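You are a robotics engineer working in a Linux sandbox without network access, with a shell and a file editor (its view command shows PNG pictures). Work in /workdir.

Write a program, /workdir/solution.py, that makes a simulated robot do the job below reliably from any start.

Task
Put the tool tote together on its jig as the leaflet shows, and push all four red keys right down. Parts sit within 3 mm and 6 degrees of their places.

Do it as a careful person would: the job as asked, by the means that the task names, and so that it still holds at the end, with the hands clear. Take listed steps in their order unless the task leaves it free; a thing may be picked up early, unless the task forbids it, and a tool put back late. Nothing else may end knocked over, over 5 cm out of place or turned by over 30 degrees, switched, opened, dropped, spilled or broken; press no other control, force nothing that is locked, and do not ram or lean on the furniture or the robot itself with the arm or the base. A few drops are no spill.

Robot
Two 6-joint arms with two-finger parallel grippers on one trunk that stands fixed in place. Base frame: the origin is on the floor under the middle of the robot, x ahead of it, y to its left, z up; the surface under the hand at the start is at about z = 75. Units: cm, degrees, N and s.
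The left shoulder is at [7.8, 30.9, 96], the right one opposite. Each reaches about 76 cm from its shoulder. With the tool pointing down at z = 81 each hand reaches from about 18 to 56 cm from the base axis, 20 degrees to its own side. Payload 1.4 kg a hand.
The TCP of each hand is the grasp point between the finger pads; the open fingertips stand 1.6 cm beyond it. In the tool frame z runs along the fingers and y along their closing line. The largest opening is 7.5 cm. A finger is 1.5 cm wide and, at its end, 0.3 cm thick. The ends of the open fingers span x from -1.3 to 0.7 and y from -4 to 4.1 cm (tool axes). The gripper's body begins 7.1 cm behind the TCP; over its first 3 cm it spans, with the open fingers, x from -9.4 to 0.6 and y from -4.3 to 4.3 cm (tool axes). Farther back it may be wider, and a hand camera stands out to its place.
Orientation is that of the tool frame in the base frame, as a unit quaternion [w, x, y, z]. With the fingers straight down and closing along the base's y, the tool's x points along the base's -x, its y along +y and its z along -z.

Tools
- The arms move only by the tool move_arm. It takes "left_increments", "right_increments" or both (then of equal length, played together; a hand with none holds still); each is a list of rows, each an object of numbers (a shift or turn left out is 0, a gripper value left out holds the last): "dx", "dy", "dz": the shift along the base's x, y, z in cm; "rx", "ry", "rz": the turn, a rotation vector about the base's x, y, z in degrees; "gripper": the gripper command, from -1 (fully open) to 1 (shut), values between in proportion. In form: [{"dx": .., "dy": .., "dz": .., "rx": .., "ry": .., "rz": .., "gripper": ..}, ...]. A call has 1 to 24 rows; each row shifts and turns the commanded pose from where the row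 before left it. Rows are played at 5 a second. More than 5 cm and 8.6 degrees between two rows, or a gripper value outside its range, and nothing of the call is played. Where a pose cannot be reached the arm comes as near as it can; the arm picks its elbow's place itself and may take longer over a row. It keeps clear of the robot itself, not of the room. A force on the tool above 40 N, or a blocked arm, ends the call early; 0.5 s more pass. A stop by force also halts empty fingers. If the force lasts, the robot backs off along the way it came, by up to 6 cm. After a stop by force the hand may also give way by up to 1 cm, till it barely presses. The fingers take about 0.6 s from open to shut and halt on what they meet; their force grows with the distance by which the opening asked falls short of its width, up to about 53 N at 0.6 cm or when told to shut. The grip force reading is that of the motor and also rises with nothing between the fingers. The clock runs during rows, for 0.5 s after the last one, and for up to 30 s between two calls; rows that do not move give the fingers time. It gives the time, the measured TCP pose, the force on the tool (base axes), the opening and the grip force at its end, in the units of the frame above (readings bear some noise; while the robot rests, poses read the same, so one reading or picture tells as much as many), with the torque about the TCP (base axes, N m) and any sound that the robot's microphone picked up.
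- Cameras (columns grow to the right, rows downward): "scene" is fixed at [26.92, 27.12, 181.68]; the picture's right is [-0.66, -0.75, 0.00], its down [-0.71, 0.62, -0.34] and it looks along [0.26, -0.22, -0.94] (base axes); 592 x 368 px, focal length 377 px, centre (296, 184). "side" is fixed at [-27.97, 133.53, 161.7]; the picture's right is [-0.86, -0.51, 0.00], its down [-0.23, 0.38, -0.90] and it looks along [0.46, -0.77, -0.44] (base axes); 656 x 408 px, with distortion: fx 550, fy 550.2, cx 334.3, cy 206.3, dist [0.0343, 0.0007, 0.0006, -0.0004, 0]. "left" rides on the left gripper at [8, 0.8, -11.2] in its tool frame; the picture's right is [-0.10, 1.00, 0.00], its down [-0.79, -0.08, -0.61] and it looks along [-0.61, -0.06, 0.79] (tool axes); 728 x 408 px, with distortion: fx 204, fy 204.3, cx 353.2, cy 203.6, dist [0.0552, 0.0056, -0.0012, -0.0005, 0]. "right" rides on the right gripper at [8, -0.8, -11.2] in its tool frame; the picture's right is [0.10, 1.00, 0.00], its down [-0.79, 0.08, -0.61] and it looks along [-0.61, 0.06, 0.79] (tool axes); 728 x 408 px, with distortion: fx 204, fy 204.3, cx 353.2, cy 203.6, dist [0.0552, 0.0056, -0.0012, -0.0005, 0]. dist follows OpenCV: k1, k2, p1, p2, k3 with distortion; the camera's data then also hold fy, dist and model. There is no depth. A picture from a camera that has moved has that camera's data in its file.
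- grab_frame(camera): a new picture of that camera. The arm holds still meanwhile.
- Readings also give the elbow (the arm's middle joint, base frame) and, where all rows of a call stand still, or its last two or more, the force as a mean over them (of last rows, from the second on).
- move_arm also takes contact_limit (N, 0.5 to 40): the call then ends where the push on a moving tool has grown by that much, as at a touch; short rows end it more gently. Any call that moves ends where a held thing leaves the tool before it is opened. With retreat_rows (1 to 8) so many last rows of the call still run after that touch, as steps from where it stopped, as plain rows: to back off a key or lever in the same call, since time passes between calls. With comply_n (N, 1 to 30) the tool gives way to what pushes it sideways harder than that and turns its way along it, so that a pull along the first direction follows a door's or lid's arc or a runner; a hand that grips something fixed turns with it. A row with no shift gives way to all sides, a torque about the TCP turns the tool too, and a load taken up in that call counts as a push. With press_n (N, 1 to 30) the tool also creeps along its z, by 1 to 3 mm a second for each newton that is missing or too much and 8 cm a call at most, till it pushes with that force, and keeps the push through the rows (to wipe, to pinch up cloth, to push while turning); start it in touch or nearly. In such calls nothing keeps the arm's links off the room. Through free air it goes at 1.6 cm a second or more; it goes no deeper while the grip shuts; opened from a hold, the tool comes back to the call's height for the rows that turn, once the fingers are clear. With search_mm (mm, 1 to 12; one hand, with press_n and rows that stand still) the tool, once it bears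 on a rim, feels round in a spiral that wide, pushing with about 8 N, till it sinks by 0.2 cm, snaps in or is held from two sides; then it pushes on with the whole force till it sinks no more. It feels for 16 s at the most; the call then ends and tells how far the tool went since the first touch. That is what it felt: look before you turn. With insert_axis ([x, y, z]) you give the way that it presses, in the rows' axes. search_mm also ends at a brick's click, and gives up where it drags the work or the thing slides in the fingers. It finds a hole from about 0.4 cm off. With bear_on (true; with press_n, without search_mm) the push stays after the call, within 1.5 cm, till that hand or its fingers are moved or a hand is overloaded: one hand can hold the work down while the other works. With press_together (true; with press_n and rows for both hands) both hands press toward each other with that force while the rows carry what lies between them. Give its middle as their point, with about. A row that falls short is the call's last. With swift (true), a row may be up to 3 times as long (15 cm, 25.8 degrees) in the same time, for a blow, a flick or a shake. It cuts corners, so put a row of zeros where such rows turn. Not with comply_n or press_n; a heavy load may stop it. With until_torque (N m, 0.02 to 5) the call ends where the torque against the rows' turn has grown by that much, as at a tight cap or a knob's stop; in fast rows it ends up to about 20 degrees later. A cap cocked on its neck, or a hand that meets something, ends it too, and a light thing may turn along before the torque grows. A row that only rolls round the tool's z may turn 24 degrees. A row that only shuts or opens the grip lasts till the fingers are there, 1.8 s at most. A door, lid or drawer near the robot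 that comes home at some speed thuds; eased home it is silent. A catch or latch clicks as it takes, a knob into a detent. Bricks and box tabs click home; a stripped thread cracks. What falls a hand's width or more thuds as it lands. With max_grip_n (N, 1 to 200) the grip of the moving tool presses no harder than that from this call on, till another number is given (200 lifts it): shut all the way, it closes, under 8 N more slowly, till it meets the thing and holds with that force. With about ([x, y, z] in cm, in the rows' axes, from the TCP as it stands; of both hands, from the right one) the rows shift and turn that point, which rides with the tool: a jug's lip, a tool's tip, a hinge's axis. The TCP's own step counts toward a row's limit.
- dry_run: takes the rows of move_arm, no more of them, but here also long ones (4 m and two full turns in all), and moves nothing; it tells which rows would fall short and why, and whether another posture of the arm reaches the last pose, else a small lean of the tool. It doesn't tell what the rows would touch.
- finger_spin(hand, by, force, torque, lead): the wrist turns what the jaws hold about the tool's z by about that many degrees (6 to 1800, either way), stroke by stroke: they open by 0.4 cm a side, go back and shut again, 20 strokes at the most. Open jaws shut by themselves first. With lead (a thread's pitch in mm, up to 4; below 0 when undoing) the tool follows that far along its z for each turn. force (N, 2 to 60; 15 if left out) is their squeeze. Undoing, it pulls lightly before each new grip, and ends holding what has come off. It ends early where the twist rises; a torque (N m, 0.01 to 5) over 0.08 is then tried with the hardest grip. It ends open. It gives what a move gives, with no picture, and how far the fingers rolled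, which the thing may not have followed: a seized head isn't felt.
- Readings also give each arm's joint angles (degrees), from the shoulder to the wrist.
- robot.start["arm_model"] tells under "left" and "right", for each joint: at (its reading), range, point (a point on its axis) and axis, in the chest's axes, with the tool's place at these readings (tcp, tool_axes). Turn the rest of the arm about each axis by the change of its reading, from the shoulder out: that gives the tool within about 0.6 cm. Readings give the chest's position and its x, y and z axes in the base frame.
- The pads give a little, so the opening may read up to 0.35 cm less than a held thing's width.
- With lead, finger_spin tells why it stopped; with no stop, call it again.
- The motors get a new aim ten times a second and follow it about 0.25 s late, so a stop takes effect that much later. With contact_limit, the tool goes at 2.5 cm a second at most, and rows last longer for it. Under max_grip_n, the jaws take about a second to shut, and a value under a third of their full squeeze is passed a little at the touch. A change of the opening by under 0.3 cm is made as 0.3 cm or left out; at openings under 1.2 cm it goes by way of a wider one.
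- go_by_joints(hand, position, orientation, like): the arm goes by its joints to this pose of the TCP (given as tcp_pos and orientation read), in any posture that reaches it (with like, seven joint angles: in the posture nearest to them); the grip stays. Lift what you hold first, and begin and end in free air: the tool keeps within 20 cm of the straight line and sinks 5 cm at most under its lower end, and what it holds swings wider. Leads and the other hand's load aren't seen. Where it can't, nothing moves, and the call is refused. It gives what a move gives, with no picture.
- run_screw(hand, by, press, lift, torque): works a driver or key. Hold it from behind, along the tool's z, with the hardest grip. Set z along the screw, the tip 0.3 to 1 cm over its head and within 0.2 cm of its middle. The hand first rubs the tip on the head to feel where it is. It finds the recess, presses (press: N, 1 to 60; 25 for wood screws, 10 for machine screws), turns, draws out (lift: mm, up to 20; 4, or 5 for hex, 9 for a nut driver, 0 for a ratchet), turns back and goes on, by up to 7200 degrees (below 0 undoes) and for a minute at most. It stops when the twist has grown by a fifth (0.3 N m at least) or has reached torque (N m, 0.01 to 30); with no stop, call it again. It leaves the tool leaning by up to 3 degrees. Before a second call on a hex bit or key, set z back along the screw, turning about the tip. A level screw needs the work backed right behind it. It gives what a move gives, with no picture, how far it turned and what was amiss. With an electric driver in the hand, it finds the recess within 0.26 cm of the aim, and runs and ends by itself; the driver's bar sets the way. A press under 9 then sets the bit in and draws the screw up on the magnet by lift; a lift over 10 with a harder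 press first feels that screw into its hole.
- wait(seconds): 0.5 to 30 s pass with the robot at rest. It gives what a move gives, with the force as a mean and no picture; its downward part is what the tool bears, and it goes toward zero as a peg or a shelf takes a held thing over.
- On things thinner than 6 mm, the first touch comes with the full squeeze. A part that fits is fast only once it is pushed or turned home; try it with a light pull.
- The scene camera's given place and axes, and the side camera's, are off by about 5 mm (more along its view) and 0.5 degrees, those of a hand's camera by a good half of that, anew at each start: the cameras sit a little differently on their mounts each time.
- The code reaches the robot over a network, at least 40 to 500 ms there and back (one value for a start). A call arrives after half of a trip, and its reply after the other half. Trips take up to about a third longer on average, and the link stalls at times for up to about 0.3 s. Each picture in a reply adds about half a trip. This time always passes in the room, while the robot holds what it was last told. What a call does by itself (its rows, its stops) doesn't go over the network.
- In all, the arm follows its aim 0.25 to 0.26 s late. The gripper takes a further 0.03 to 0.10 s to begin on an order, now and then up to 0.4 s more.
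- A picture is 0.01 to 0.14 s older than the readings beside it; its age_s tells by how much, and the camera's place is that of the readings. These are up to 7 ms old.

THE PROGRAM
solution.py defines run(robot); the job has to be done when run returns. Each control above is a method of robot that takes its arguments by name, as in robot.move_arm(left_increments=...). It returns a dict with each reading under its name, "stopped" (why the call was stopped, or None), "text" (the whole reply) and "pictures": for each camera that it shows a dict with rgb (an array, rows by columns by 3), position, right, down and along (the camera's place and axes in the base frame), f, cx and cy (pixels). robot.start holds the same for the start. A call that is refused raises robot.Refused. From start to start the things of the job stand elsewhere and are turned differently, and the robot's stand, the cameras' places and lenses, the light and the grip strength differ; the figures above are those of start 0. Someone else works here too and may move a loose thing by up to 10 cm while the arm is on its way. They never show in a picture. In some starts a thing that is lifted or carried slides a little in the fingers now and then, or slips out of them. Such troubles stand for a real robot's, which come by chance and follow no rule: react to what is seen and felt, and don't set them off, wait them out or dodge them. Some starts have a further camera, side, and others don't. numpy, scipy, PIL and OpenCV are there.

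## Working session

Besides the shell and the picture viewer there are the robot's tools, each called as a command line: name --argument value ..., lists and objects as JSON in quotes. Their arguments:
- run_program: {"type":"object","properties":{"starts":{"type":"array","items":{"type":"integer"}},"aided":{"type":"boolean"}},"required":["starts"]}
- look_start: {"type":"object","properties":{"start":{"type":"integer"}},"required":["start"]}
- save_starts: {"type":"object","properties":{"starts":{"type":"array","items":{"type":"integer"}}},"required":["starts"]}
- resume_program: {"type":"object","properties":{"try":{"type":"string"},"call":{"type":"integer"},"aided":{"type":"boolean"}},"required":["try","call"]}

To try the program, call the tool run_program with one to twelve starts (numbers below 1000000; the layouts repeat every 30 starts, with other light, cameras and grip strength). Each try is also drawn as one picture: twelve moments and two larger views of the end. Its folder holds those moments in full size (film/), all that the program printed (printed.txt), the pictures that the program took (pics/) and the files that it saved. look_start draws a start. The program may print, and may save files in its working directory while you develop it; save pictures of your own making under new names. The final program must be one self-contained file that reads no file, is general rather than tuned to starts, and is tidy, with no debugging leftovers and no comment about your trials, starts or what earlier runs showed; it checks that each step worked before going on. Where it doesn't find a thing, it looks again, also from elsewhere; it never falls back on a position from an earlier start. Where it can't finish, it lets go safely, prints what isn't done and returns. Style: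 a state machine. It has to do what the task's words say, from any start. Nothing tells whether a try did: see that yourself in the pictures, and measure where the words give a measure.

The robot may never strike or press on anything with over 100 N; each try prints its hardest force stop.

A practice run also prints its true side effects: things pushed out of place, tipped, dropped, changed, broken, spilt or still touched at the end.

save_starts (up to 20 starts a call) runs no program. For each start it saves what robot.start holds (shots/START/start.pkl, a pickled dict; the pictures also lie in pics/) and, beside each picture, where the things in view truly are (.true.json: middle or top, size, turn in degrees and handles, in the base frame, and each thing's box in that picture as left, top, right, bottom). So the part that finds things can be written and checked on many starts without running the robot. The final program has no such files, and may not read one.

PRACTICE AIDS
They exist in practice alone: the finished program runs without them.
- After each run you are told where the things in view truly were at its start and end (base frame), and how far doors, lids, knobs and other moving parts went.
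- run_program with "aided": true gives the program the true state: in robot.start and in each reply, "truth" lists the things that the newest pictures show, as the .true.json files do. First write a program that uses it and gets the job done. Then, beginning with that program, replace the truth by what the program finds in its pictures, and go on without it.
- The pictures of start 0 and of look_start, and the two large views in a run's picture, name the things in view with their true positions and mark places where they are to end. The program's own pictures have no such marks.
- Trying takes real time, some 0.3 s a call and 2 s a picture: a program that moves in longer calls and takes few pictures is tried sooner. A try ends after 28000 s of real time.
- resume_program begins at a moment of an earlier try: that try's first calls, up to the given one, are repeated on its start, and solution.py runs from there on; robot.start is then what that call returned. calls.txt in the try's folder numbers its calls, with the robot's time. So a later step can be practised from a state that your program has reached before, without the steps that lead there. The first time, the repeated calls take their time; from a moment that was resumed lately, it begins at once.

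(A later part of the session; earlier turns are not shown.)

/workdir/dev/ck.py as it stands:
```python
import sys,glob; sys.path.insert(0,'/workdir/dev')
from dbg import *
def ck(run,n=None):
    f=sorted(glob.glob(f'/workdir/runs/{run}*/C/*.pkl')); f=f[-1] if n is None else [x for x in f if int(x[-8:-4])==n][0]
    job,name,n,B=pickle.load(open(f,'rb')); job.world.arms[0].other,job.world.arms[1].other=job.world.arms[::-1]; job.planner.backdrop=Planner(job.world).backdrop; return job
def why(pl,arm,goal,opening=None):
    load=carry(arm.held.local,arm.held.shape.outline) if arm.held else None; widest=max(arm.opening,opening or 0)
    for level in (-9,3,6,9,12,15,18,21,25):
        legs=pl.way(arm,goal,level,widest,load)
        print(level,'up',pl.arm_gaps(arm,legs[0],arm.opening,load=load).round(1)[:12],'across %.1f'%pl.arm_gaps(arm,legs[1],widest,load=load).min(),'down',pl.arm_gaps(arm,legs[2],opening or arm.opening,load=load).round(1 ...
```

View /workdir/runs/060_start61/film.png

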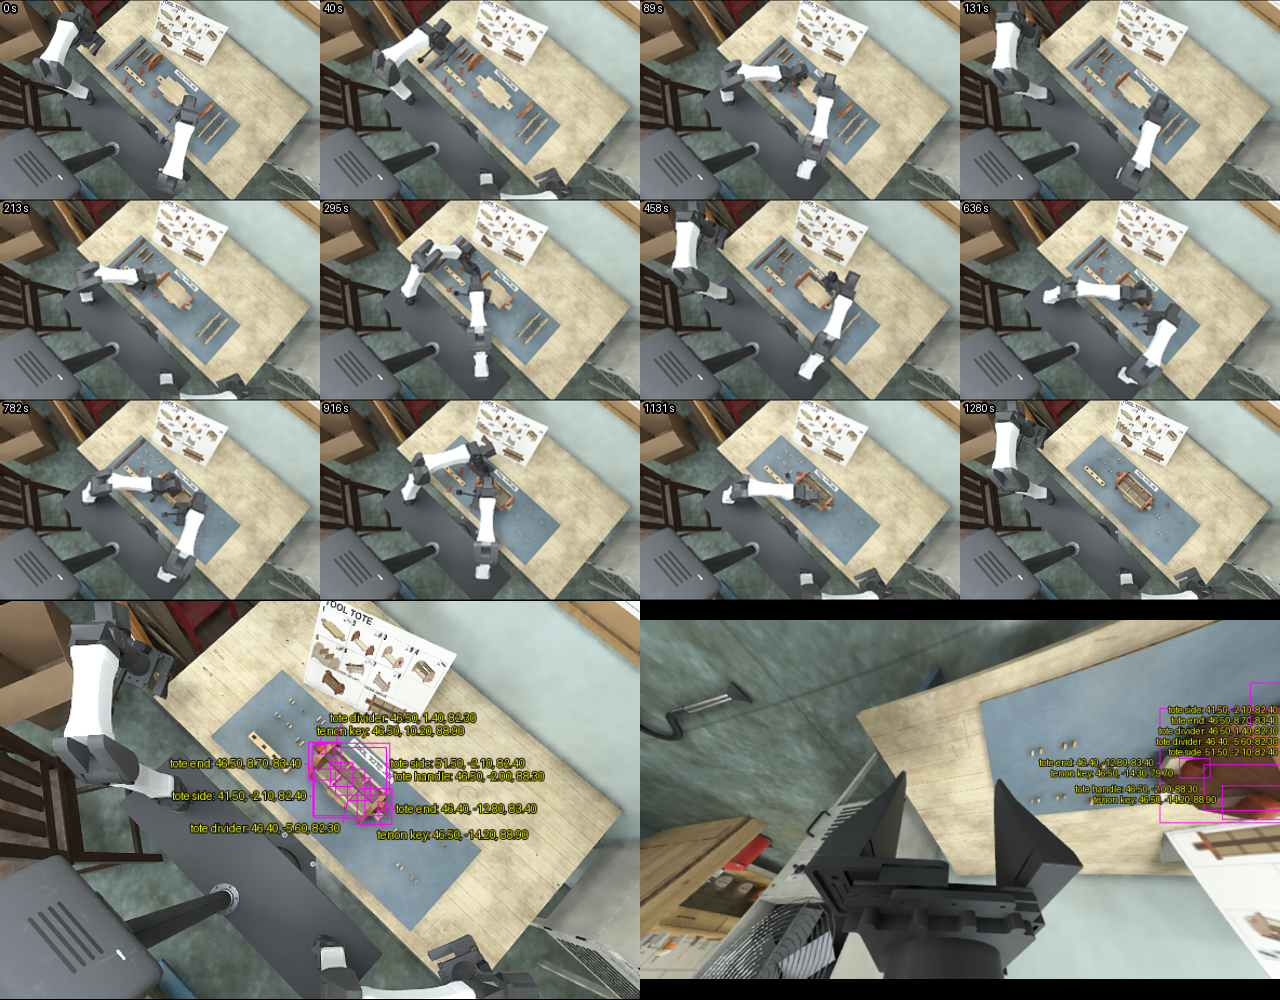

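```bash
cd /workdir; sync; grep -n -i "left the tool\|thud\|sound\|click" runs/060_start61/calls.txt | head -20; head -5 runs/060_start61/calls.txt; cat dev/off.py
```

```text
1 2.6 s move_arm
2 6.2 s move_arm
3 6.2 s grab_frame
4 7.2 s dry_run
5 10.2 s move_arm
import sys; sys.path.insert(0,'dev')
from ck import *
import tote as T, numpy as np,re
for run in sys.argv[1:]:
  for d in sorted(glob.glob(f'runs/{run}*')):
    log=open(d+'/log.txt').read()
    if 'check_tote' not in log: continue
    print(d)
    for n,st in re.findall(r'^\[(\d+)\] == (next_slot|finish)',log,re.M):
        try: j=ck(d[5:],int(n))
        except Exception as e: continue
        if '-v' not in sys.argv and st!='finish': continue
        print(f'{n:>4}',' '.join('%5.2f/%5.2f'%tuple((T.centre_of(s.part)-s.nominal@T.inverse(s.part.pose)@T.centre_of(s.part))[:2,3]) for s in j.slots if s.part))
```

run_program --starts '[62,63,64,65,66,67,68]' --aided false

```text
start 62: the program ran to its end; ended at 1503 s after 909 calls; force stops 0; side effects: none; picture: runs/061_start62/film.png
truly, at the start (base frame, cm): tote end middle [56.5, -24.2, 83.4], turned -90.0 degrees; tote handle middle [42.5, 43.7, 76.9], turned 7.0 degrees; tote end middle [56.5, 20.2, 83.4], turned 90.0 degrees; tenon key middle [44.4, 30.6, 76.8], turned 97.0 degrees; tote side middle [51.5, -32.0, 78.6], turned 0.0 degrees; tenon key middle [33.4, 23.8, 76.8], turned -81.0 degrees; tote side middle [51.5, -38.0, 78.6], turned 180.0 degrees; tenon key middle [33.0, 20.3, 76.8], turned -11.0 degrees; tote divider middle [56.5, 27.0, 78.5], turned 0.0 degrees; tenon key middle [39.5, 15.2, 76.8], turned 86.0 degrees; tote divider middle [56.5, 32.5, 78.5], turned 0.0 degrees; tote bottom middle [51.5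, -2.0, 78.7], turned -90.0 degrees; tool tote jig board middle [49.0, -2.0, 77.2], turned -90.0 degrees
truly, at the end (base frame, cm): tote end middle [51.5, -12.7, 83.4], turned -90.0 degrees; tote handle middle [51.5, -2.0, 88.3], turned -90.0 degrees; tote end middle [51.5, 8.8, 83.4], turned 90.0 degrees; tenon key middle [51.5, -14.1, 88.9], turned 90.0 degrees; tote side middle [46.5, -2.0, 82.4], turned 90.0 degrees; tenon key middle [51.5, 10.2, 79.7], turned -90.0 degrees; tote side middle [56.5, -2.0, 82.4], turned -90.0 degrees; tenon key middle [51.5, 10.2, 88.9], turned -90.0 degrees; tote divider middle [51.5, -5.5, 82.3], turned 0.0 degrees; tenon key middle [51.5, -14.2, 79.7], turned 90.0 degrees; tote divider middle [51.5, 1.5, 82.3], turned 0.0 degrees
right key of the handle, fit_key: the right arm cannot reach that far
right key of the handle, fit_key: the right arm cannot reach that far
right key of the handle, fit_key: the right arm cannot reach that far
The tote is together, with all four keys down.

start 63: the program ran to its end; ended at 1509 s after 823 calls; force stops 0; side effects: none; picture: runs/061_start63/film.png
truly, at the start (base frame, cm): tote end middle [56.5, -19.2, 83.4], turned -90.0 degrees; tote handle middle [50.5, 44.0, 76.9], turned 0.0 degrees; tote end middle [56.5, 25.2, 83.4], turned 90.0 degrees; tenon key middle [49.2, 36.4, 76.8], turned -32.0 degrees; tote side middle [51.5, -27.0, 78.6], turned 0.0 degrees; tenon key middle [33.7, 32.0, 76.8], turned 166.0 degrees; tote side middle [51.5, -33.0, 78.6], turned 180.0 degrees; tenon key middle [31.3, 26.8, 76.8], turned 0.0 degrees; tote divider middle [56.5, 32.0, 78.5], turned 0.0 degrees; tenon key middle [41.4, 13.9, 76.8], turned -65.0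 degrees; tote divider middle [56.5, 37.5, 78.5], turned 0.0 degrees; tote bottom middle [51.5, 3.0, 78.7], turned -90.0 degrees; tool tote jig board middle [49.0, 3.0, 77.2], turned -90.0 degrees
truly, at the end (base frame, cm): tote end middle [51.4, -7.8, 83.4], turned -90.0 degrees; tote handle middle [51.4, 2.9, 88.3], turned -90.0 degrees; tote end middle [51.4, 13.7, 83.4], turned 90.0 degrees; tenon key middle [51.4, 15.1, 88.9], turned -90.0 degrees; tote side middle [46.4, 3.0, 82.4], turned 90.0 degrees; tenon key middle [51.5, -9.2, 88.9], turned 90.0 degrees; tote side middle [56.4, 3.0, 82.4], turned -90.0 degrees; tenon key middle [51.4, -9.3, 79.7], turned 90.0 degrees; tote divider middle [51.4, -0.6, 82.3], turned 0.0 degrees; tenon key middle [51.4, 15.1, 79.7], turned -90.0 degrees; tote divider middle [51.4, 6.4, 82.3], turned 0.0 degrees
right key of the bottom, fetch: the key has slid in the fingers
The tote is together, with all four keys down.

start 64: the program ran to its end; ended at 1590 s after 914 calls; force stops 0; side effects: none; picture: runs/061_start64/film.png
truly, at the start (base frame, cm): tote end middle [56.5, -24.2, 83.4], turned -90.0 degrees; tote handle middle [50.5, 39.0, 76.9], turned 0.0 degrees; tote end middle [56.5, 20.2, 83.4], turned 90.0 degrees; tenon key middle [45.9, 34.6, 76.8], turned -13.0 degrees; tote side middle [51.5, -32.0, 78.6], turned 0.0 degrees; tenon key middle [33.4, 23.9, 76.8], turned -99.0 degrees; tote side middle [51.5, -38.0, 78.6], turned 180.0 degrees; tenon key middle [41.5, 22.1, 78.9], turned -90.0 degrees; tote divider middle [56.5, 27.0, 78.5], turned 0.0 degrees; tenon key middle [45.7, 19.8, 76.8], turned 135.0 degrees; tote divider middle [56.5, 32.5, 78.5], turned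 0.0 degrees; tote bottom middle [51.5, -2.0, 78.7], turned -90.0 degrees; tool tote jig board middle [49.0, -2.0, 77.2], turned -90.0 degrees
truly, at the end (base frame, cm): tote end middle [51.6, -12.7, 83.4], turned -90.0 degrees; tote handle middle [51.6, -2.0, 88.3], turned -90.0 degrees; tote end middle [51.6, 8.8, 83.4], turned 90.0 degrees; tenon key middle [51.6, 10.2, 88.9], turned -90.0 degrees; tote side middle [46.6, -1.9, 82.4], turned 90.0 degrees; tenon key middle [51.6, -14.1, 79.7], turned 90.0 degrees; tote side middle [56.6, -1.9, 82.4], turned -90.0 degrees; tenon key middle [51.6, 10.3, 79.7], turned -90.0 degrees; tote divider middle [51.6, -5.4, 82.3], turned 0.0 degrees; tenon key middle [51.6, -14.2, 88.9], turned 90.0 degrees; tote divider middle [51.5, 1.6, 82.3], turned 0.0 degrees
right key of the bottom, fetch: the key is no longer where it was
left divider, fit_divider: the divider does not go in
left divider, check_fit: the left divider is not in its place
handle, fetch: the left arm was stopped: stopped in row 4 (left hand): the held thing left the tool; the commanded pose is now the measured one
The tote is together, with all four keys down.

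start 65: the program ran to its end; ended at 1400 s after 815 calls; force stops 0; side effects: none; picture: runs/061_start65/film.png
truly, at the start (base frame, cm): tote end middle [51.5, -24.2, 83.4], turned -90.0 degrees; tote handle middle [45.7, 44.1, 76.9], turned 35.0 degrees; tote end middle [51.5, 20.2, 83.4], turned 90.0 degrees; tenon key middle [46.6, 30.1, 76.8], turned 178.0 degrees; tote side middle [46.5, -32.0, 78.6], turned 0.0 degrees; tenon key middle [36.5, 26.9, 78.9], turned -90.0 degrees; tote side middle [46.5, -38.0, 78.6], turned 180.0 degrees; tenon key middle [27.3, 24.3, 76.8], turned -167.0 degrees; tote divider middle [51.5, 27.0, 78.5], turned 0.0 degrees; tenon key middle [31.7, 20.3, 76.8], turned 16.0 degrees; tote divider middle [51.5, 32.5, 78.5], turned 0.0 degrees; tote bottom middle [46.5, -2.0, 78.7], turned -90.0 degrees; tool tote jig board middle [44.0, -2.0, 77.2], turned -90.0 degrees
truly, at the end (base frame, cm): tote end middle [46.5, -12.8, 83.4], turned -90.0 degrees; tote handle middle [46.5, -2.1, 88.3], turned -90.0 degrees; tote end middle [46.5, 8.8, 83.4], turned 90.0 degrees; tenon key middle [46.5, -14.2, 88.9], turned 90.0 degrees; tote side middle [41.5, -1.9, 82.4], turned 90.0 degrees; tenon key middle [46.5, 10.1, 88.9], turned -90.0 degrees; tote side middle [51.5, -2.0, 82.4], turned -90.0 degrees; tenon key middle [46.5, -14.2, 79.7], turned 90.0 degrees; tote divider middle [46.5, -5.5, 82.3], turned 0.0 degrees; tenon key middle [46.5, 10.2, 79.7], turned -90.0 degrees; tote divider middle [46.4, 1.5, 82.3], turned 0.0 degrees
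The tote is together, with all four keys down.

start 66: the program ran to its end; ended at 1557 s after 792 calls; force stops 0; side effects: none; picture: runs/061_start66/film.png
truly, at the start (base frame, cm): tote end middle [56.5, -34.2, 83.4], turned -90.0 degrees; tote handle middle [52.8, 34.2, 76.9], turned 151.0 degrees; tote end middle [56.5, 10.2, 83.4], turned 90.0 degrees; tenon key middle [35.6, 23.9, 76.8], turned 58.0 degrees; tote side middle [51.5, -42.0, 78.6], turned 0.0 degrees; tenon key middle [41.5, 16.9, 78.9], turned -90.0 degrees; tote side middle [51.5, -48.0, 78.6], turned 180.0 degrees; tenon key middle [37.7, 13.6, 76.8], turned -139.0 degrees; tote divider middle [56.5, 17.0, 78.5], turned 0.0 degrees; tenon key middle [33.4, -2.3, 76.8], turned -117.0 degrees; tote divider middle [56.5, 22.5, 78.5], turned 0.0 degrees; tote bottom middle [51.5, -12.0, 78.7], turned -90.0 degrees; tool tote jig board middle [49.0, -12.0, 77.2], turned -90.0 degrees
truly, at the end (base frame, cm): tote end middle [51.5, -22.8, 83.4], turned -90.0 degrees; tote handle middle [51.5, -12.0, 88.3], turned 90.0 degrees; tote end middle [51.5, -1.3, 83.4], turned 90.0 degrees; tenon key middle [51.5, 0.2, 79.7], turned -90.0 degrees; tote side middle [46.5, -12.0, 82.4], turned 90.0 degrees; tenon key middle [51.5, 0.2, 88.9], turned -90.0 degrees; tote side middle [56.5, -12.0, 82.4], turned -90.0 degrees; tenon key middle [51.6, -24.2, 88.9], turned 90.0 degrees; tote divider middle [51.5, -15.5, 82.3], turned 0.0 degrees; tenon key middle [51.5, -24.3, 79.7], turned 90.0 degrees; tote divider middle [51.5, -8.5, 82.3], turned 0.0 degrees
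The tote is together, with all four keys down.

start 67: the program ran to its end; ended at 1346 s after 857 calls; force stops 0; side effects: none; picture: runs/061_start67/film.png
truly, at the start (base frame, cm): tote end middle [51.5, -24.2, 83.4], turned -90.0 degrees; tote handle middle [48.3, 44.4, 76.9], turned 145.0 degrees; tote end middle [51.5, 20.2, 83.4], turned 90.0 degrees; tenon key middle [30.8, 28.6, 76.8], turned -109.0 degrees; tote side middle [46.5, -32.0, 78.6], turned 0.0 degrees; tenon key middle [39.2, 25.6, 76.8], turned -86.0 degrees; tote side middle [46.5, -38.0, 78.6], turned 180.0 degrees; tenon key middle [31.2, 21.9, 76.8], turned 91.0 degrees; tote divider middle [51.5, 27.0, 78.5], turned 0.0 degrees; tenon key middle [26.8, 18.5, 76.8], turned -9.0 degrees; tote divider middle [51.5, 32.5, 78.5], turned 0.0 degrees; tote bottom middle [46.5, -2.0, 78.7], turned -90.0 degrees; tool tote jig board middle [44.0, -2.0, 77.2], turned -90.0 degrees
truly, at the end (base frame, cm): tote end middle [46.4, -12.7, 83.4], turned -91.0 degrees; tote handle middle [46.5, -2.0, 88.3], turned 90.0 degrees; tote end middle [46.6, 8.8, 83.4], turned 90.0 degrees; tenon key middle [46.6, 10.2, 88.9], turned -90.0 degrees; tote side middle [41.5, -1.9, 82.4], turned 89.0 degrees; tenon key middle [46.4, -14.1, 88.9], turned 90.0 degrees; tote side middle [51.5, -2.0, 82.4], turned -91.0 degrees; tenon key middle [46.4, -14.2, 79.7], turned 89.0 degrees; tote divider middle [46.4, -5.5, 82.3], turned -1.0 degrees; tenon key middle [46.6, 10.2, 79.7], turned -90.0 degrees; tote divider middle [46.5, 1.5, 82.3], turned -1.0 degrees
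The tote is together, with all four keys down.

start 68: the program ran to its end; ended at 1223 s after 812 calls; force stops 0; side effects: none; picture: runs/061_start68/film.png
truly, at the start (base frame, cm): tote end middle [56.5, -29.2, 83.4], turned -90.0 degrees; tote handle middle [45.1, 37.2, 76.9], turned -176.0 degrees; tote end middle [56.5, 15.2, 83.4], turned 90.0 degrees; tenon key middle [45.7, 24.7, 76.8], turned 108.0 degrees; tote side middle [51.5, -37.0, 78.6], turned 0.0 degrees; tenon key middle [54.8, 18.8, 76.8], turned -29.0 degrees; tote side middle [51.5, -43.0, 78.6], turned 180.0 degrees; tenon key middle [47.6, 15.7, 76.8], turned 15.0 degrees; tote divider middle [56.5, 22.0, 78.5], turned 0.0 degrees; tenon key middle [36.5, 9.5, 76.8], turned -88.0 degrees; tote divider middle [56.5, 27.5, 78.5], turned 0.0 degrees; tote bottom middle [51.5, -7.0, 78.7], turned -90.0 degrees; tool tote jig board middle [49.0, -7.0, 77.2], turned -90.0 degrees
truly, at the end (base frame, cm): tote end middle [51.4, -17.7, 83.4], turned -90.0 degrees; tote handle middle [51.4, -7.0, 88.3], turned 90.0 degrees; tote end middle [51.5, 3.9, 83.4], turned 90.0 degrees; tenon key middle [51.4, 5.3, 88.9], turned -90.0 degrees; tote side middle [46.4, -6.9, 82.4], turned 90.0 degrees; tenon key middle [51.5, -19.1, 88.9], turned 90.0 degrees; tote side middle [56.4, -6.9, 82.4], turned -90.0 degrees; tenon key middle [51.4, -19.1, 79.7], turned 90.0 degrees; tote divider middle [51.3, -10.4, 82.3], turned 0.0 degrees; tenon key middle [51.4, 5.3, 79.7], turned -90.0 degrees; tote divider middle [51.4, -3.4, 82.3], turned 0.0 degrees
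The tote is together, with all four keys down.
```

run_program --starts '[69,70,71,72,73,74,75]' --aided false

```text
start 69: the program ran to its end; ended at 1449 s after 878 calls; force stops 0; side effects: none; picture: runs/062_start69/film.png
truly, at the start (base frame, cm): tote end middle [56.5, -24.2, 83.4], turned -90.0 degrees; tote handle middle [50.5, 39.0, 76.9], turned 0.0 degrees; tote end middle [56.5, 20.2, 83.4], turned 90.0 degrees; tenon key middle [42.4, 43.5, 76.8], turned 91.0 degrees; tote side middle [51.5, -32.0, 78.6], turned 0.0 degrees; tenon key middle [44.6, 33.6, 76.8], turned -118.0 degrees; tote side middle [51.5, -38.0, 78.6], turned 180.0 degrees; tenon key middle [45.7, 22.1, 76.8], turned 107.0 degrees; tote divider middle [56.5, 27.0, 78.5], turned 0.0 degrees; tenon key middle [36.8, 20.5, 76.8], turned 39.0 degrees; tote divider middle [56.5, 32.5, 78.5], turned 0.0 degrees; tote bottom middle [51.5, -2.0, 78.7], turned -90.0 degrees; tool tote jig board middle [49.0, -2.0, 77.2], turned -90.0 degrees
truly, at the end (base frame, cm): tote end middle [51.5, -12.8, 83.4], turned -90.0 degrees; tote handle middle [51.5, -2.0, 88.3], turned -90.0 degrees; tote end middle [51.5, 8.8, 83.4], turned 90.0 degrees; tenon key middle [51.5, -14.2, 79.7], turned 90.0 degrees; tote side middle [46.5, -2.0, 82.4], turned 90.0 degrees; tenon key middle [51.5, -14.2, 88.9], turned 91.0 degrees; tote side middle [56.5, -2.0, 82.4], turned -90.0 degrees; tenon key middle [51.5, 10.2, 88.9], turned -90.0 degrees; tote divider middle [51.5, -5.5, 82.3], turned 0.0 degrees; tenon key middle [51.6, 10.2, 79.7], turned -90.0 degrees; tote divider middle [51.6, 1.5, 82.3], turned 0.0 degrees
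right divider, fit_divider: the divider does not go in
left divider, fit_divider: the divider does not go in
The tote is together, with all four keys down.

start 70: the program ran to its end; ended at 1353 s after 841 calls; force stops 0; side effects: none; picture: runs/062_start70/film.png
truly, at the start (base frame, cm): tote end middle [56.5, -24.2, 83.4], turned -90.0 degrees; tote handle middle [44.9, 42.2, 76.9], turned 7.0 degrees; tote end middle [56.5, 20.2, 83.4], turned 90.0 degrees; tenon key middle [45.8, 32.7, 77.2], turned 92.0 degrees; tote side middle [51.5, -32.0, 78.6], turned 0.0 degrees; tenon key middle [36.1, 25.5, 76.8], turned -92.0 degrees; tote side middle [51.5, -38.0, 78.6], turned 180.0 degrees; tenon key middle [46.0, 21.3, 76.8], turned 108.0 degrees; tote divider middle [56.5, 27.0, 78.5], turned 0.0 degrees; tenon key middle [36.2, 17.4, 76.8], turned 108.0 degrees; tote divider middle [56.5, 32.5, 78.5], turned 0.0 degrees; tote bottom middle [51.5, -2.0, 78.7], turned -90.0 degrees; tool tote jig board middle [49.0, -2.0, 77.2], turned -90.0 degrees
truly, at the end (base frame, cm): tote end middle [51.4, -12.8, 83.4], turned -90.0 degrees; tote handle middle [51.5, -2.1, 88.3], turned -90.0 degrees; tote end middle [51.5, 8.8, 83.4], turned 90.0 degrees; tenon key middle [51.5, -14.2, 79.7], turned -90.0 degrees; tote side middle [46.5, -2.0, 82.4], turned 90.0 degrees; tenon key middle [51.5, 10.2, 79.7], turned -90.0 degrees; tote side middle [56.5, -2.0, 82.4], turned -90.0 degrees; tenon key middle [51.5, -14.2, 88.9], turned 90.0 degrees; tote divider middle [51.5, -5.5, 82.3], turned 0.0 degrees; tenon key middle [51.5, 10.2, 88.9], turned -90.0 degrees; tote divider middle [51.5, 1.5, 82.3], turned 0.0 degrees
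The tote is together, with all four keys down.

start 71: the program ran to its end; ended at 1586 s after 889 calls; force stops 0; side effects: none; picture: runs/062_start71/film.png
truly, at the start (base frame, cm): tote end middle [51.5, -24.2, 83.4], turned -90.0 degrees; tote handle middle [40.6, 38.9, 76.9], turned -7.0 degrees; tote end middle [51.5, 20.2, 83.4], turned 90.0 degrees; tenon key middle [43.6, 31.9, 76.8], turned -93.0 degrees; tote side middle [46.5, -32.0, 78.6], turned 0.0 degrees; tenon key middle [41.4, 23.0, 76.8], turned 166.0 degrees; tote side middle [46.5, -38.0, 78.6], turned 180.0 degrees; tenon key middle [33.0, 19.8, 76.8], turned -43.0 degrees; tote divider middle [51.5, 27.0, 78.5], turned 0.0 degrees; tenon key middle [35.2, 7.8, 76.8], turned 129.0 degrees; tote divider middle [51.5, 32.5, 78.5], turned 0.0 degrees; tote bottom middle [46.5, -2.0, 78.7], turned -90.0 degrees; tool tote jig board middle [44.0, -2.0, 77.2], turned -90.0 degrees
truly, at the end (base frame, cm): tote end middle [46.4, -12.8, 83.4], turned -90.0 degrees; tote handle middle [46.5, -2.1, 88.3], turned -90.0 degrees; tote end middle [46.5, 8.7, 83.4], turned 90.0 degrees; tenon key middle [46.6, 10.2, 79.7], turned -90.0 degrees; tote side middle [41.5, -1.9, 82.4], turned 90.0 degrees; tenon key middle [46.4, -14.2, 79.7], turned 90.0 degrees; tote side middle [51.5, -2.0, 82.4], turned -90.0 degrees; tenon key middle [46.5, 10.1, 88.9], turned -90.0 degrees; tote divider middle [46.4, -5.5, 82.3], turned 0.0 degrees; tenon key middle [46.4, -14.2, 88.9], turned 90.0 degrees; tote divider middle [46.4, 1.5, 82.3], turned 0.0 degrees
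The tote is together, with all four keys down.

start 72: the program ran to its end; ended at 1362 s after 843 calls; force stops 0; side effects: none; picture: runs/062_start72/film.png
truly, at the start (base frame, cm): tote end middle [56.5, -19.2, 83.4], turned -90.0 degrees; tote handle middle [49.6, 47.2, 76.9], turned -154.0 degrees; tote end middle [56.5, 25.2, 83.4], turned 90.0 degrees; tenon key middle [49.5, 34.4, 76.8], turned 97.0 degrees; tote side middle [51.5, -27.0, 78.6], turned 0.0 degrees; tenon key middle [45.2, 30.8, 76.8], turned 49.0 degrees; tote side middle [51.5, -33.0, 78.6], turned 180.0 degrees; tenon key middle [37.7, 26.5, 76.8], turned -70.0 degrees; tote divider middle [56.5, 32.0, 78.5], turned 0.0 degrees; tenon key middle [32.1, 19.3, 76.8], turned -79.0 degrees; tote divider middle [56.5, 37.5, 78.5], turned 0.0 degrees; tote bottom middle [51.5, 3.0, 78.7], turned -90.0 degrees; tool tote jig board middle [49.0, 3.0, 77.2], turned -90.0 degrees
truly, at the end (base frame, cm): tote end middle [51.5, -7.7, 83.4], turned -90.0 degrees; tote handle middle [51.5, 3.0, 88.3], turned 90.0 degrees; tote end middle [51.6, 13.7, 83.4], turned 90.0 degrees; tenon key middle [51.5, 15.2, 88.9], turned -90.0 degrees; tote side middle [46.5, 3.1, 82.4], turned 90.0 degrees; tenon key middle [51.5, -9.1, 88.9], turned 90.0 degrees; tote side middle [56.5, 3.0, 82.4], turned -90.0 degrees; tenon key middle [51.6, 15.2, 79.7], turned -90.0 degrees; tote divider middle [51.5, -0.5, 82.3], turned 0.0 degrees; tenon key middle [51.5, -9.2, 79.7], turned 90.0 degrees; tote divider middle [51.5, 6.5, 82.3], turned 0.0 degrees
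The tote is together, with all four keys down.

start 73: the program ran to its end; ended at 1511 s after 908 calls; force stops 0; side effects: none; picture: runs/062_start73/film.png
truly, at the start (base frame, cm): tote end middle [56.5, -24.2, 83.4], turned -90.0 degrees; tote handle middle [50.5, 39.0, 76.9], turned 0.0 degrees; tote end middle [56.5, 20.2, 83.4], turned 90.0 degrees; tenon key middle [44.2, 30.7, 76.8], turned 107.0 degrees; tote side middle [51.5, -32.0, 78.6], turned 0.0 degrees; tenon key middle [36.3, 26.9, 76.8], turned 82.0 degrees; tote side middle [51.5, -38.0, 78.6], turned -180.0 degrees; tenon key middle [44.4, 23.2, 76.8], turned 120.0 degrees; tote divider middle [56.5, 27.0, 78.5], turned 0.0 degrees; tenon key middle [33.9, 15.9, 76.8], turned -157.0 degrees; tote divider middle [56.5, 32.5, 78.5], turned 0.0 degrees; tote bottom middle [51.5, -2.0, 78.7], turned -90.0 degrees; tool tote jig board middle [49.0, -2.0, 77.2], turned -90.0 degrees
truly, at the end (base frame, cm): tote end middle [51.4, -12.8, 83.4], turned -90.0 degrees; tote handle middle [51.5, -2.0, 88.3], turned -90.0 degrees; tote end middle [51.6, 8.8, 83.4], turned 90.0 degrees; tenon key middle [51.6, 10.2, 88.9], turned -90.0 degrees; tote side middle [46.5, -1.9, 82.4], turned 90.0 degrees; tenon key middle [51.6, 10.2, 79.7], turned -91.0 degrees; tote side middle [56.5, -2.0, 82.4], turned -90.0 degrees; tenon key middle [51.4, -14.2, 88.9], turned 90.0 degrees; tote divider middle [51.5, -5.4, 82.3], turned 0.0 degrees; tenon key middle [51.3, -14.2, 79.7], turned 90.0 degrees; tote divider middle [51.5, 1.6, 82.3], turned 0.0 degrees
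The tote is together, with all four keys down.

start 74: the program ran to its end; ended at 1443 s after 841 calls; force stops 0; side effects: none; picture: runs/062_start74/film.png
truly, at the start (base frame, cm): tote end middle [56.5, -29.2, 83.4], turned -90.0 degrees; tote handle middle [53.7, 37.1, 76.9], turned 0.0 degrees; tote end middle [56.5, 15.2, 83.4], turned 90.0 degrees; tenon key middle [34.9, 24.9, 76.8], turned -159.0 degrees; tote side middle [51.5, -37.0, 78.6], turned 0.0 degrees; tenon key middle [37.2, 20.4, 76.8], turned 108.0 degrees; tote side middle [51.5, -43.0, 78.6], turned 180.0 degrees; tenon key middle [46.0, 17.6, 76.8], turned 146.0 degrees; tote divider middle [56.5, 22.0, 78.5], turned 0.0 degrees; tenon key middle [36.3, 11.3, 76.8], turned -142.0 degrees; tote divider middle [56.5, 27.5, 78.5], turned 0.0 degrees; tote bottom middle [51.5, -7.0, 78.7], turned -90.0 degrees; tool tote jig board middle [49.0, -7.0, 77.2], turned -90.0 degrees
truly, at the end (base frame, cm): tote end middle [51.4, -17.8, 83.4], turned -90.0 degrees; tote handle middle [51.4, -7.0, 88.3], turned -90.0 degrees; tote end middle [51.5, 3.8, 83.4], turned 90.0 degrees; tenon key middle [51.5, 5.2, 88.9], turned -90.0 degrees; tote side middle [46.4, -7.0, 82.4], turned 90.0 degrees; tenon key middle [51.4, -19.1, 88.9], turned 90.0 degrees; tote side middle [56.4, -7.0, 82.4], turned -90.0 degrees; tenon key middle [51.5, 5.2, 79.7], turned -90.0 degrees; tote divider middle [51.4, -10.5, 82.3], turned 0.0 degrees; tenon key middle [51.4, -19.3, 79.7], turned 90.0 degrees; tote divider middle [51.4, -3.5, 82.3], turned 0.0 degrees
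The tote is together, with all four keys down.

start 75: the program ran to its end; ended at 1297 s after 823 calls; force stops 0; side effects: none; picture: runs/062_start75/film.png
truly, at the start (base frame, cm): tote end middle [56.5, -34.2, 83.4], turned -90.0 degrees; tote handle middle [43.0, 32.5, 76.9], turned 155.0 degrees; tote end middle [56.5, 10.2, 83.4], turned 90.0 degrees; tenon key middle [48.4, 22.2, 76.8], turned 166.0 degrees; tote side middle [51.5, -42.0, 78.6], turned 0.0 degrees; tenon key middle [37.7, 18.3, 76.8], turned 69.0 degrees; tote side middle [51.5, -48.0, 78.6], turned 180.0 degrees; tenon key middle [33.1, 16.4, 76.8], turned 6.0 degrees; tote divider middle [56.5, 17.0, 78.5], turned 0.0 degrees; tenon key middle [34.2, 2.1, 76.8], turned -35.0 degrees; tote divider middle [56.5, 22.5, 78.5], turned 0.0 degrees; tote bottom middle [51.5, -12.0, 78.7], turned -90.0 degrees; tool tote jig board middle [49.0, -12.0, 77.2], turned -90.0 degrees
truly, at the end (base frame, cm): tote end middle [51.5, -22.8, 83.4], turned -90.0 degrees; tote handle middle [51.5, -12.1, 88.3], turned 90.0 degrees; tote end middle [51.5, -1.3, 83.4], turned 90.0 degrees; tenon key middle [51.5, -24.3, 79.7], turned 90.0 degrees; tote side middle [46.5, -12.1, 82.4], turned 90.0 degrees; tenon key middle [51.5, -24.2, 88.9], turned 90.0 degrees; tote side middle [56.5, -12.1, 82.4], turned -90.0 degrees; tenon key middle [51.5, 0.1, 88.9], turned -90.0 degrees; tote divider middle [51.4, -15.6, 82.3], turned 0.0 degrees; tenon key middle [51.5, 0.2, 79.7], turned -90.0 degrees; tote divider middle [51.5, -8.6, 82.3], turned 0.0 degrees
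The tote is together, with all four keys down.
```

run_program --starts '[76,77,78,79,80,81]' --aided false

```text
start 76: the program ran to its end; ended at 1653 s after 861 calls; force stops 0; side effects: none; picture: runs/063_start76/film.png
truly, at the start (base frame, cm): tote end middle [51.5, -24.2, 83.4], turned -90.0 degrees; tote handle middle [46.2, 39.8, 76.9], turned 166.0 degrees; tote end middle [51.5, 20.2, 83.4], turned 90.0 degrees; tenon key middle [28.0, 31.4, 76.8], turned 154.0 degrees; tote side middle [46.5, -32.0, 78.6], turned 0.0 degrees; tenon key middle [40.6, 26.4, 76.8], turned -134.0 degrees; tote side middle [46.5, -38.0, 78.6], turned 180.0 degrees; tenon key middle [30.0, 21.4, 76.8], turned -153.0 degrees; tote divider middle [51.5, 27.0, 78.5], turned 0.0 degrees; tenon key middle [34.5, 6.3, 76.8], turned 154.0 degrees; tote divider middle [51.5, 32.5, 78.5], turned 0.0 degrees; tote bottom middle [46.5, -2.0, 78.7], turned -90.0 degrees; tool tote jig board middle [44.0, -2.0, 77.2], turned -90.0 degrees
truly, at the end (base frame, cm): tote end middle [46.4, -12.7, 83.4], turned -90.0 degrees; tote handle middle [46.5, -2.0, 88.3], turned 90.0 degrees; tote end middle [46.5, 8.8, 83.4], turned 90.0 degrees; tenon key middle [46.4, -14.2, 79.7], turned 90.0 degrees; tote side middle [41.5, -1.9, 82.4], turned 90.0 degrees; tenon key middle [46.4, -14.0, 88.9], turned 90.0 degrees; tote side middle [51.5, -1.9, 82.4], turned -90.0 degrees; tenon key middle [46.5, 10.3, 88.9], turned -90.0 degrees; tote divider middle [46.5, -5.4, 82.3], turned 0.0 degrees; tenon key middle [46.5, 10.2, 79.7], turned -90.0 degrees; tote divider middle [46.5, 1.6, 82.3], turned 0.0 degrees
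The tote is together, with all four keys down.

start 77: the program ran to its end; ended at 1726 s after 954 calls; force stops 0; side effects: none; picture: runs/063_start77/film.png
truly, at the start (base frame, cm): tote end middle [56.5, -24.2, 83.4], turned -90.0 degrees; tote handle middle [56.3, 45.7, 76.3], turned -2.0 degrees; tote end middle [56.5, 20.2, 83.4], turned 90.0 degrees; tenon key middle [46.7, 34.2, 76.8], turned 158.0 degrees; tote side middle [51.5, -32.0, 78.6], turned 0.0 degrees; tenon key middle [44.9, 23.7, 76.8], turned -87.0 degrees; tote side middle [51.5, -38.0, 78.6], turned 180.0 degrees; tenon key middle [31.8, 21.1, 76.8], turned 179.0 degrees; tote divider middle [56.5, 27.0, 78.5], turned 0.0 degrees; tenon key middle [34.3, 13.5, 76.8], turned 128.0 degrees; tote divider middle [56.5, 32.5, 78.5], turned 0.0 degrees; tote bottom middle [51.5, -2.0, 78.7], turned -90.0 degrees; tool tote jig board middle [49.0, -2.0, 77.2], turned -90.0 degrees
truly, at the end (base frame, cm): tote end middle [51.3, -12.8, 83.4], turned -91.0 degrees; tote handle middle [51.5, -2.1, 88.3], turned -91.0 degrees; tote end middle [51.6, 8.7, 83.4], turned 89.0 degrees; tenon key middle [51.3, -14.2, 79.7], turned 89.0 degrees; tote side middle [46.5, -1.9, 82.4], turned 89.0 degrees; tenon key middle [51.3, -14.2, 88.9], turned 89.0 degrees; tote side middle [56.5, -2.0, 82.4], turned -91.0 degrees; tenon key middle [51.6, 10.2, 79.7], turned -91.0 degrees; tote divider middle [51.4, -5.5, 82.3], turned -1.0 degrees; tenon key middle [51.6, 10.1, 88.9], turned -91.0 degrees; tote divider middle [51.5, 1.5, 82.3], turned -1.0 degrees
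right end, fit_end: the end has slid in the fingers
right key of the bottom, fetch: the key is no longer where it was
handle, fetch: the fingers did not close on the handle
The tote is together, with all four keys down.

start 78: the program ran to its end; ended at 1607 s after 957 calls; force stops 0; side effects: none; picture: runs/063_start78/film.png
truly, at the start (base frame, cm): tote end middle [56.5, -24.2, 83.4], turned -90.0 degrees; tote handle middle [44.2, 39.6, 76.9], turned 169.0 degrees; tote end middle [56.5, 20.2, 83.4], turned 90.0 degrees; tenon key middle [45.7, 28.8, 76.8], turned -74.0 degrees; tote side middle [51.5, -32.0, 78.6], turned 0.0 degrees; tenon key middle [41.5, 26.9, 78.9], turned -90.0 degrees; tote side middle [51.5, -38.0, 78.6], turned 180.0 degrees; tenon key middle [46.2, 23.9, 76.8], turned 143.0 degrees; tote divider middle [56.5, 27.0, 78.5], turned 0.0 degrees; tenon key middle [40.6, 8.7, 76.8], turned 177.0 degrees; tote divider middle [56.5, 32.5, 78.5], turned 0.0 degrees; tote bottom middle [51.5, -2.0, 78.7], turned -90.0 degrees; tool tote jig board middle [49.0, -2.0, 77.2], turned -90.0 degrees
truly, at the end (base frame, cm): tote end middle [51.5, -12.7, 83.4], turned -90.0 degrees; tote handle middle [51.5, -1.9, 88.3], turned 90.0 degrees; tote end middle [51.5, 8.9, 83.4], turned 90.0 degrees; tenon key middle [51.5, -14.1, 88.9], turned 90.0 degrees; tote side middle [46.5, -1.8, 82.4], turned 90.0 degrees; tenon key middle [51.5, 10.3, 88.9], turned -90.0 degrees; tote side middle [56.5, -1.8, 82.4], turned -90.0 degrees; tenon key middle [51.5, -14.1, 79.7], turned 90.0 degrees; tote divider middle [51.5, -5.3, 82.3], turned 0.0 degrees; tenon key middle [51.5, 10.3, 79.7], turned -90.0 degrees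; tote divider middle [51.4, 1.7, 82.3], turned 0.0 degrees
left key of the bottom, fetch: the fingers did not close on the key
right key of the handle, fit_key: the key does not go in
right key of the handle, fit_key: the key does not go in
right key of the handle, fit_key: the key does not go in
Not done: handle

start 79: the program ran to its end; ended at 1839 s after 956 calls; force stops 0; side effects: none; picture: runs/063_start79/film.png
truly, at the start (base frame, cm): tote end middle [56.5, -24.2, 83.4], turned -90.0 degrees; tote handle middle [49.5, 43.9, 76.9], turned 149.0 degrees; tote end middle [56.5, 20.2, 83.4], turned 90.0 degrees; tenon key middle [35.2, 31.6, 76.8], turned -62.0 degrees; tote side middle [51.5, -32.0, 78.6], turned 0.0 degrees; tenon key middle [48.1, 25.0, 76.8], turned -116.0 degrees; tote side middle [51.5, -38.0, 78.6], turned 180.0 degrees; tenon key middle [41.5, 22.1, 78.9], turned -90.0 degrees; tote divider middle [56.5, 27.0, 78.5], turned 0.0 degrees; tenon key middle [45.7, 17.1, 76.8], turned 96.0 degrees; tote divider middle [56.5, 32.5, 78.5], turned 0.0 degrees; tote bottom middle [51.5, -2.0, 78.7], turned -90.0 degrees; tool tote jig board middle [49.0, -2.0, 77.2], turned -90.0 degrees
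truly, at the end (base frame, cm): tote end middle [51.3, -12.7, 83.4], turned -91.0 degrees; tote handle middle [51.5, -2.0, 88.3], turned 89.0 degrees; tote end middle [51.7, 8.8, 83.4], turned 89.0 degrees; tenon key middle [51.7, 10.2, 79.7], turned -91.0 degrees; tote side middle [46.5, -1.9, 82.4], turned 89.0 degrees; tenon key middle [51.7, 10.2, 88.9], turned -91.0 degrees; tote side middle [56.5, -2.0, 82.4], turned -91.0 degrees; tenon key middle [51.3, -14.1, 88.9], turned -92.0 degrees; tote divider middle [51.5, -5.5, 82.3], turned -1.0 degrees; tenon key middle [51.3, -14.2, 79.7], turned 89.0 degrees; tote divider middle [51.5, 1.5, 82.3], turned -1.0 degrees
left end, fetch: the key is no longer where it was
left end, fetch: the fingers did not close on the key
left divider, fit_divider: the divider does not go in
left key of the handle, fetch: the fingers did not close on the key
left key of the handle, fetch: the fingers did not close on the key
The tote is together, with all four keys down.

start 80: the program ran to its end; ended at 1329 s after 831 calls; force stops 0; side effects: none; picture: runs/063_start80/film.png
truly, at the start (base frame, cm): tote end middle [56.5, -24.2, 83.4], turned -90.0 degrees; tote handle middle [46.7, 44.9, 76.8], turned 22.0 degrees; tote end middle [56.5, 20.2, 83.4], turned 90.0 degrees; tenon key middle [49.1, 32.8, 76.8], turned 116.0 degrees; tote side middle [51.5, -32.0, 78.6], turned 0.0 degrees; tenon key middle [45.2, 29.5, 76.8], turned 56.0 degrees; tote side middle [51.5, -38.0, 78.6], turned -180.0 degrees; tenon key middle [51.5, 23.7, 76.8], turned 144.0 degrees; tote divider middle [56.5, 27.0, 78.5], turned 0.0 degrees; tenon key middle [45.7, 18.4, 76.8], turned 20.0 degrees; tote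 divider middle [56.5, 32.5, 78.5], turned 0.0 degrees; tote bottom middle [51.5, -2.0, 78.7], turned -90.0 degrees; tool tote jig board middle [49.0, -2.0, 77.2], turned -90.0 degrees
truly, at the end (base frame, cm): tote end middle [51.4, -12.6, 83.4], turned -90.0 degrees; tote handle middle [51.4, -1.9, 88.3], turned -90.0 degrees; tote end middle [51.5, 8.8, 83.4], turned 90.0 degrees; tenon key middle [51.5, 10.3, 79.7], turned -90.0 degrees; tote side middle [46.4, -1.8, 82.4], turned 90.0 degrees; tenon key middle [51.4, -14.0, 88.9], turned 90.0 degrees; tote side middle [56.4, -1.9, 82.4], turned -90.0 degrees; tenon key middle [51.4, -14.2, 79.7], turned 90.0 degrees; tote divider middle [51.3, -5.4, 82.3], turned 0.0 degrees; tenon key middle [51.4, 10.3, 88.9], turned -90.0 degrees; tote divider middle [51.4, 1.6, 82.3], turned 0.0 degrees
The tote is together, with all four keys down.

start 81: the program ran to its end; ended at 1491 s after 879 calls; force stops 0; side effects: none; picture: runs/063_start81/film.png
truly, at the start (base frame, cm): tote end middle [56.5, -24.2, 83.4], turned -90.0 degrees; tote handle middle [36.7, 38.8, 76.9], turned 86.0 degrees; tote end middle [56.5, 20.2, 83.4], turned 90.0 degrees; tenon key middle [47.6, 41.3, 76.8], turned 172.0 degrees; tote side middle [51.5, -32.0, 78.6], turned 0.0 degrees; tenon key middle [44.6, 32.1, 76.8], turned -100.0 degrees; tote side middle [51.5, -38.0, 78.6], turned 180.0 degrees; tenon key middle [45.6, 24.7, 76.8], turned 54.0 degrees; tote divider middle [56.5, 27.0, 78.5], turned 0.0 degrees; tenon key middle [37.3, 20.1, 76.8], turned 39.0 degrees; tote divider middle [56.5, 32.5, 78.5], turned 0.0 degrees; tote bottom middle [51.5, -2.0, 78.7], turned -90.0 degrees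; tool tote jig board middle [49.0, -2.0, 77.2], turned -90.0 degrees
truly, at the end (base frame, cm): tote end middle [51.4, -12.8, 83.4], turned -90.0 degrees; tote handle middle [51.4, -2.1, 88.3], turned -91.0 degrees; tote end middle [51.5, 8.7, 83.4], turned 89.0 degrees; tenon key middle [51.4, -14.2, 79.7], turned 90.0 degrees; tote side middle [46.4, -2.0, 82.4], turned 90.0 degrees; tenon key middle [51.3, -14.2, 88.9], turned 90.0 degrees; tote side middle [56.4, -2.0, 82.4], turned -90.0 degrees; tenon key middle [51.5, 10.1, 88.9], turned -91.0 degrees; tote divider middle [51.3, -5.5, 82.3], turned 0.0 degrees; tenon key middle [51.5, 10.2, 79.7], turned -91.0 degrees; tote divider middle [51.4, 1.5, 82.3], turned 0.0 degrees
left key of the bottom, fetch: the key is no longer where it was
handle, fetch: the handle slipped out of the fingers
The tote is together, with all four keys down.
```

View /workdir/runs/063_start78/film.png

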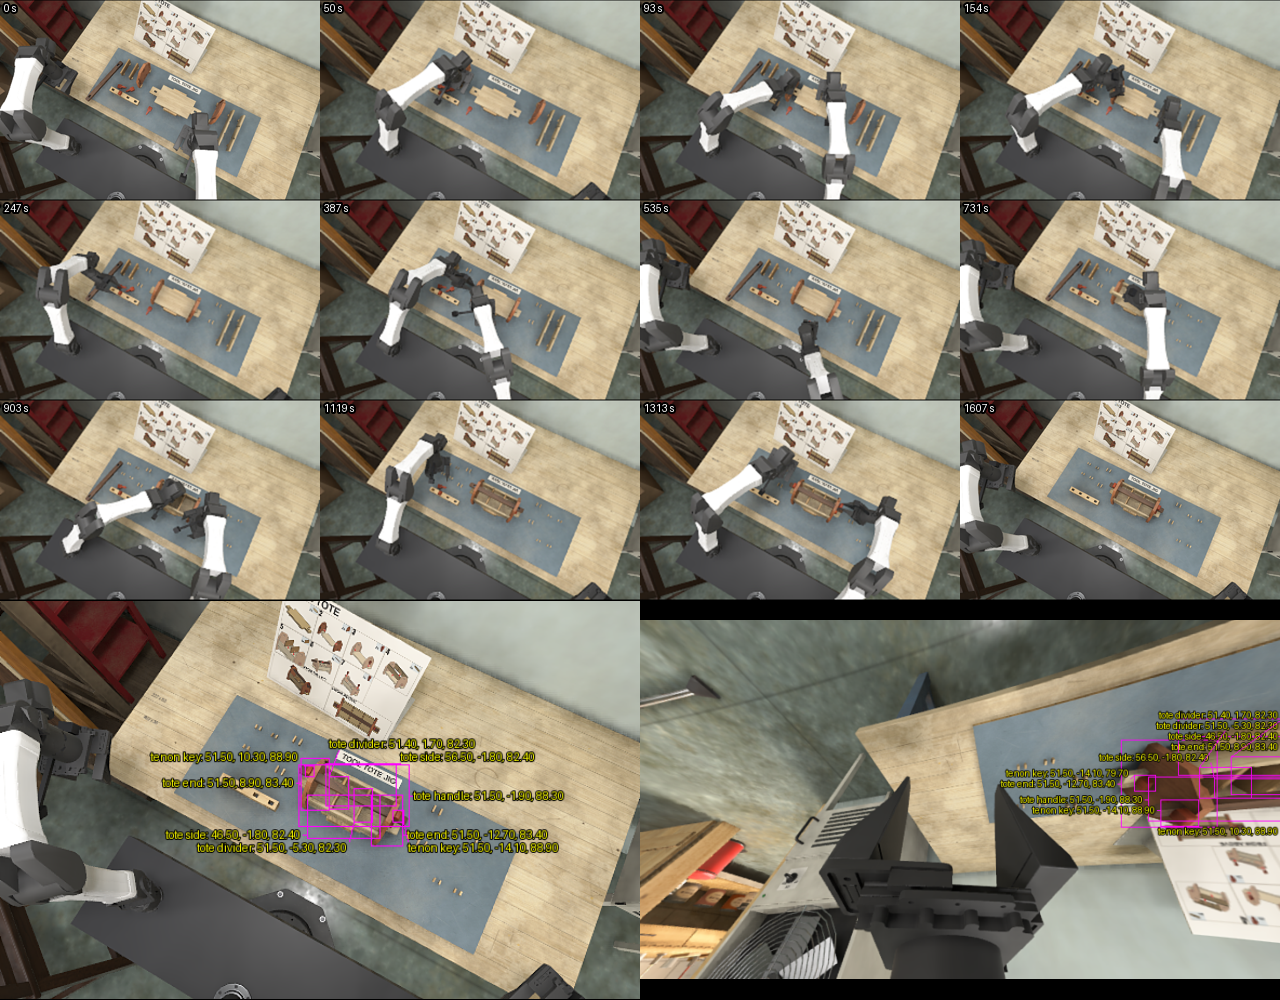

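```bash
cd /workdir; sync; ls runs/063_start78/pics | grep png | tail -60 | tr '\n' ' '; echo; tail -150 runs/063_start78/calls.txt | awk '{printf "%s:%s:%s ", $1,$2,substr($4,1,4)}'
```

```text
801_left.png 805_left.png 811_left.png 813_left.png 826_right.png 831_right.png 833_right.png 837_right.png 848_left.png 849_right.png 852_left.png 853_right.png 858_left.png 859_right.png 865_left.png 866_right.png 871_left.png 872_right.png 874_left.png 875_right.png 879_left.png 880_right.png 883_left.png 884_right.png 890_left.png 891_right.png 897_left.png 898_right.png 900_left.png 901_right.png 905_left.png 906_right.png 908_left.png 909_right.png 914_left.png 915_right.png 920_left.png 921_right.png 923_left.png 924_right.png 934_right.png 937_right.png 944_right.png 948_right.png 951_right.png 956_right.png 966_left.png 967_right.png 969_left.png 970_right.png 974_left.png 975_right.png 981_left.png 982_right.png 984_left.png 985_right.png 988_left.png 989_right.png 992_right.png 993_left.png 
808:1348.8:move 809:1351.8:move 810:1354.9:move 811:1355.0:grab 812:1356.3:grab 813:1357.8:move 814:1358.0:grab 815:1359.4:grab 816:1360.3:dry_ 817:1360.5:dry_ 818:1361.3:move 819:1361.4:grab 820:1362.8:grab 821:1364.2:move 822:1365.0:move 823:1365.2:grab 824:1366.6:grab 825:1368.7:move 826:1370.2:move 827:1373.5:move 828:1376.5:move 829:1379.6:move 830:1379.8:grab 831:1381.1:grab 832:1383.2:move 833:1386.3:move 834:1389.3:move 835:1392.4:move 836:1392.5:grab 837:1393.8:grab 838:1395.2:move 839:1395.4:grab 840:1396.7:grab 841:1397.5:dry_ 842:1397.7:dry_ 843:1398.6:move 844:1398.7:grab 845:1400.0:grab 846:1401.3:move 847:1401.5:grab 848:1402.9:grab 849:1404.9:move 850:1408.0:move 851:1411.0:move 852:1414.1:move 853:1414.2:grab 854:1415.4:grab 855:1417.4:move 856:1420.4:move 857:1423.5:move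 858:1426.5:move 859:1426.7:grab 860:1428.0:grab 861:1429.4:move 862:1429.6:grab 863:1430.9:grab 864:1432.5:move 865:1434.0:dry_ 866:1439.5:move 867:1443.4:move 868:1443.9:dry_ 869:1445.5:move 870:1451.0:move 871:1452.4:move 872:1454.4:move 873:1454.6:grab 874:1457.7:move 875:1457.8:grab 876:1460.9:move 877:1462.0:move 878:1463.4:move 879:1465.1:move 880:1465.4:dry_ 881:1469.9:move 882:1470.0:grab 883:1472.2:dry_ 884:1476.7:move 885:1477.6:move 886:1477.7:grab 887:1479.2:move 888:1480.7:move 889:1480.8:grab 890:1482.2:move 891:1483.1:move 892:1484.6:move 893:1486.1:move 894:1486.3:grab 895:1488.9:dry_ 896:1491.1:move 897:1496.6:move 898:1497.8:move 899:1500.0:move 900:1500.3:dry_ 901:1500.5:dry_ 902:1506.0:move 903:1509.8:move 904:1510.0:grab 905:1511.3:grab 906:1512.9:move 907:1513.1:grab 908:1514.4:grab 909:1516.5:move 910:1518.0:move 911:1519.2:move 912:1519.4:grab 913:1521.4:grab 914:1523.5:move 915:1524.9:move 916:1526.2:move 917:1527.2:move 918:1530.2:move 919:1530.4:grab 920:1532.7:grab 921:1534.1:move 922:1534.2:grab 923:1536.4:grab 924:1537.9:move 925:1538.0:grab 926:1540.1:grab 927:1541.6:move 928:1543.5:move 929:1543.6:grab 930:1546.8:grab 931:1550.9:move 932:1551.1:dry_ 933:1556.5:move 934:1560.4:move 935:1560.7:dry_ 936:1561.6:move 937:1563.8:move 938:1564.6:move 939:1564.8:grab 940:1568.3:move 941:1569.4:move 942:1569.5:grab 943:1575.0:move 944:1577.4:move 945:1577.6:grab 946:1580.2:dry_ 947:1585.3:move 948:1585.5:dry_ 949:1589.9:move 950:1590.1:grab 951:1591.1:dry_ 952:1595.5:move 953:1595.7:dry_ 954:1600.5:move 955:1600.7:grab 956:1601.6:dry_ 957:1606.6:move 
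```

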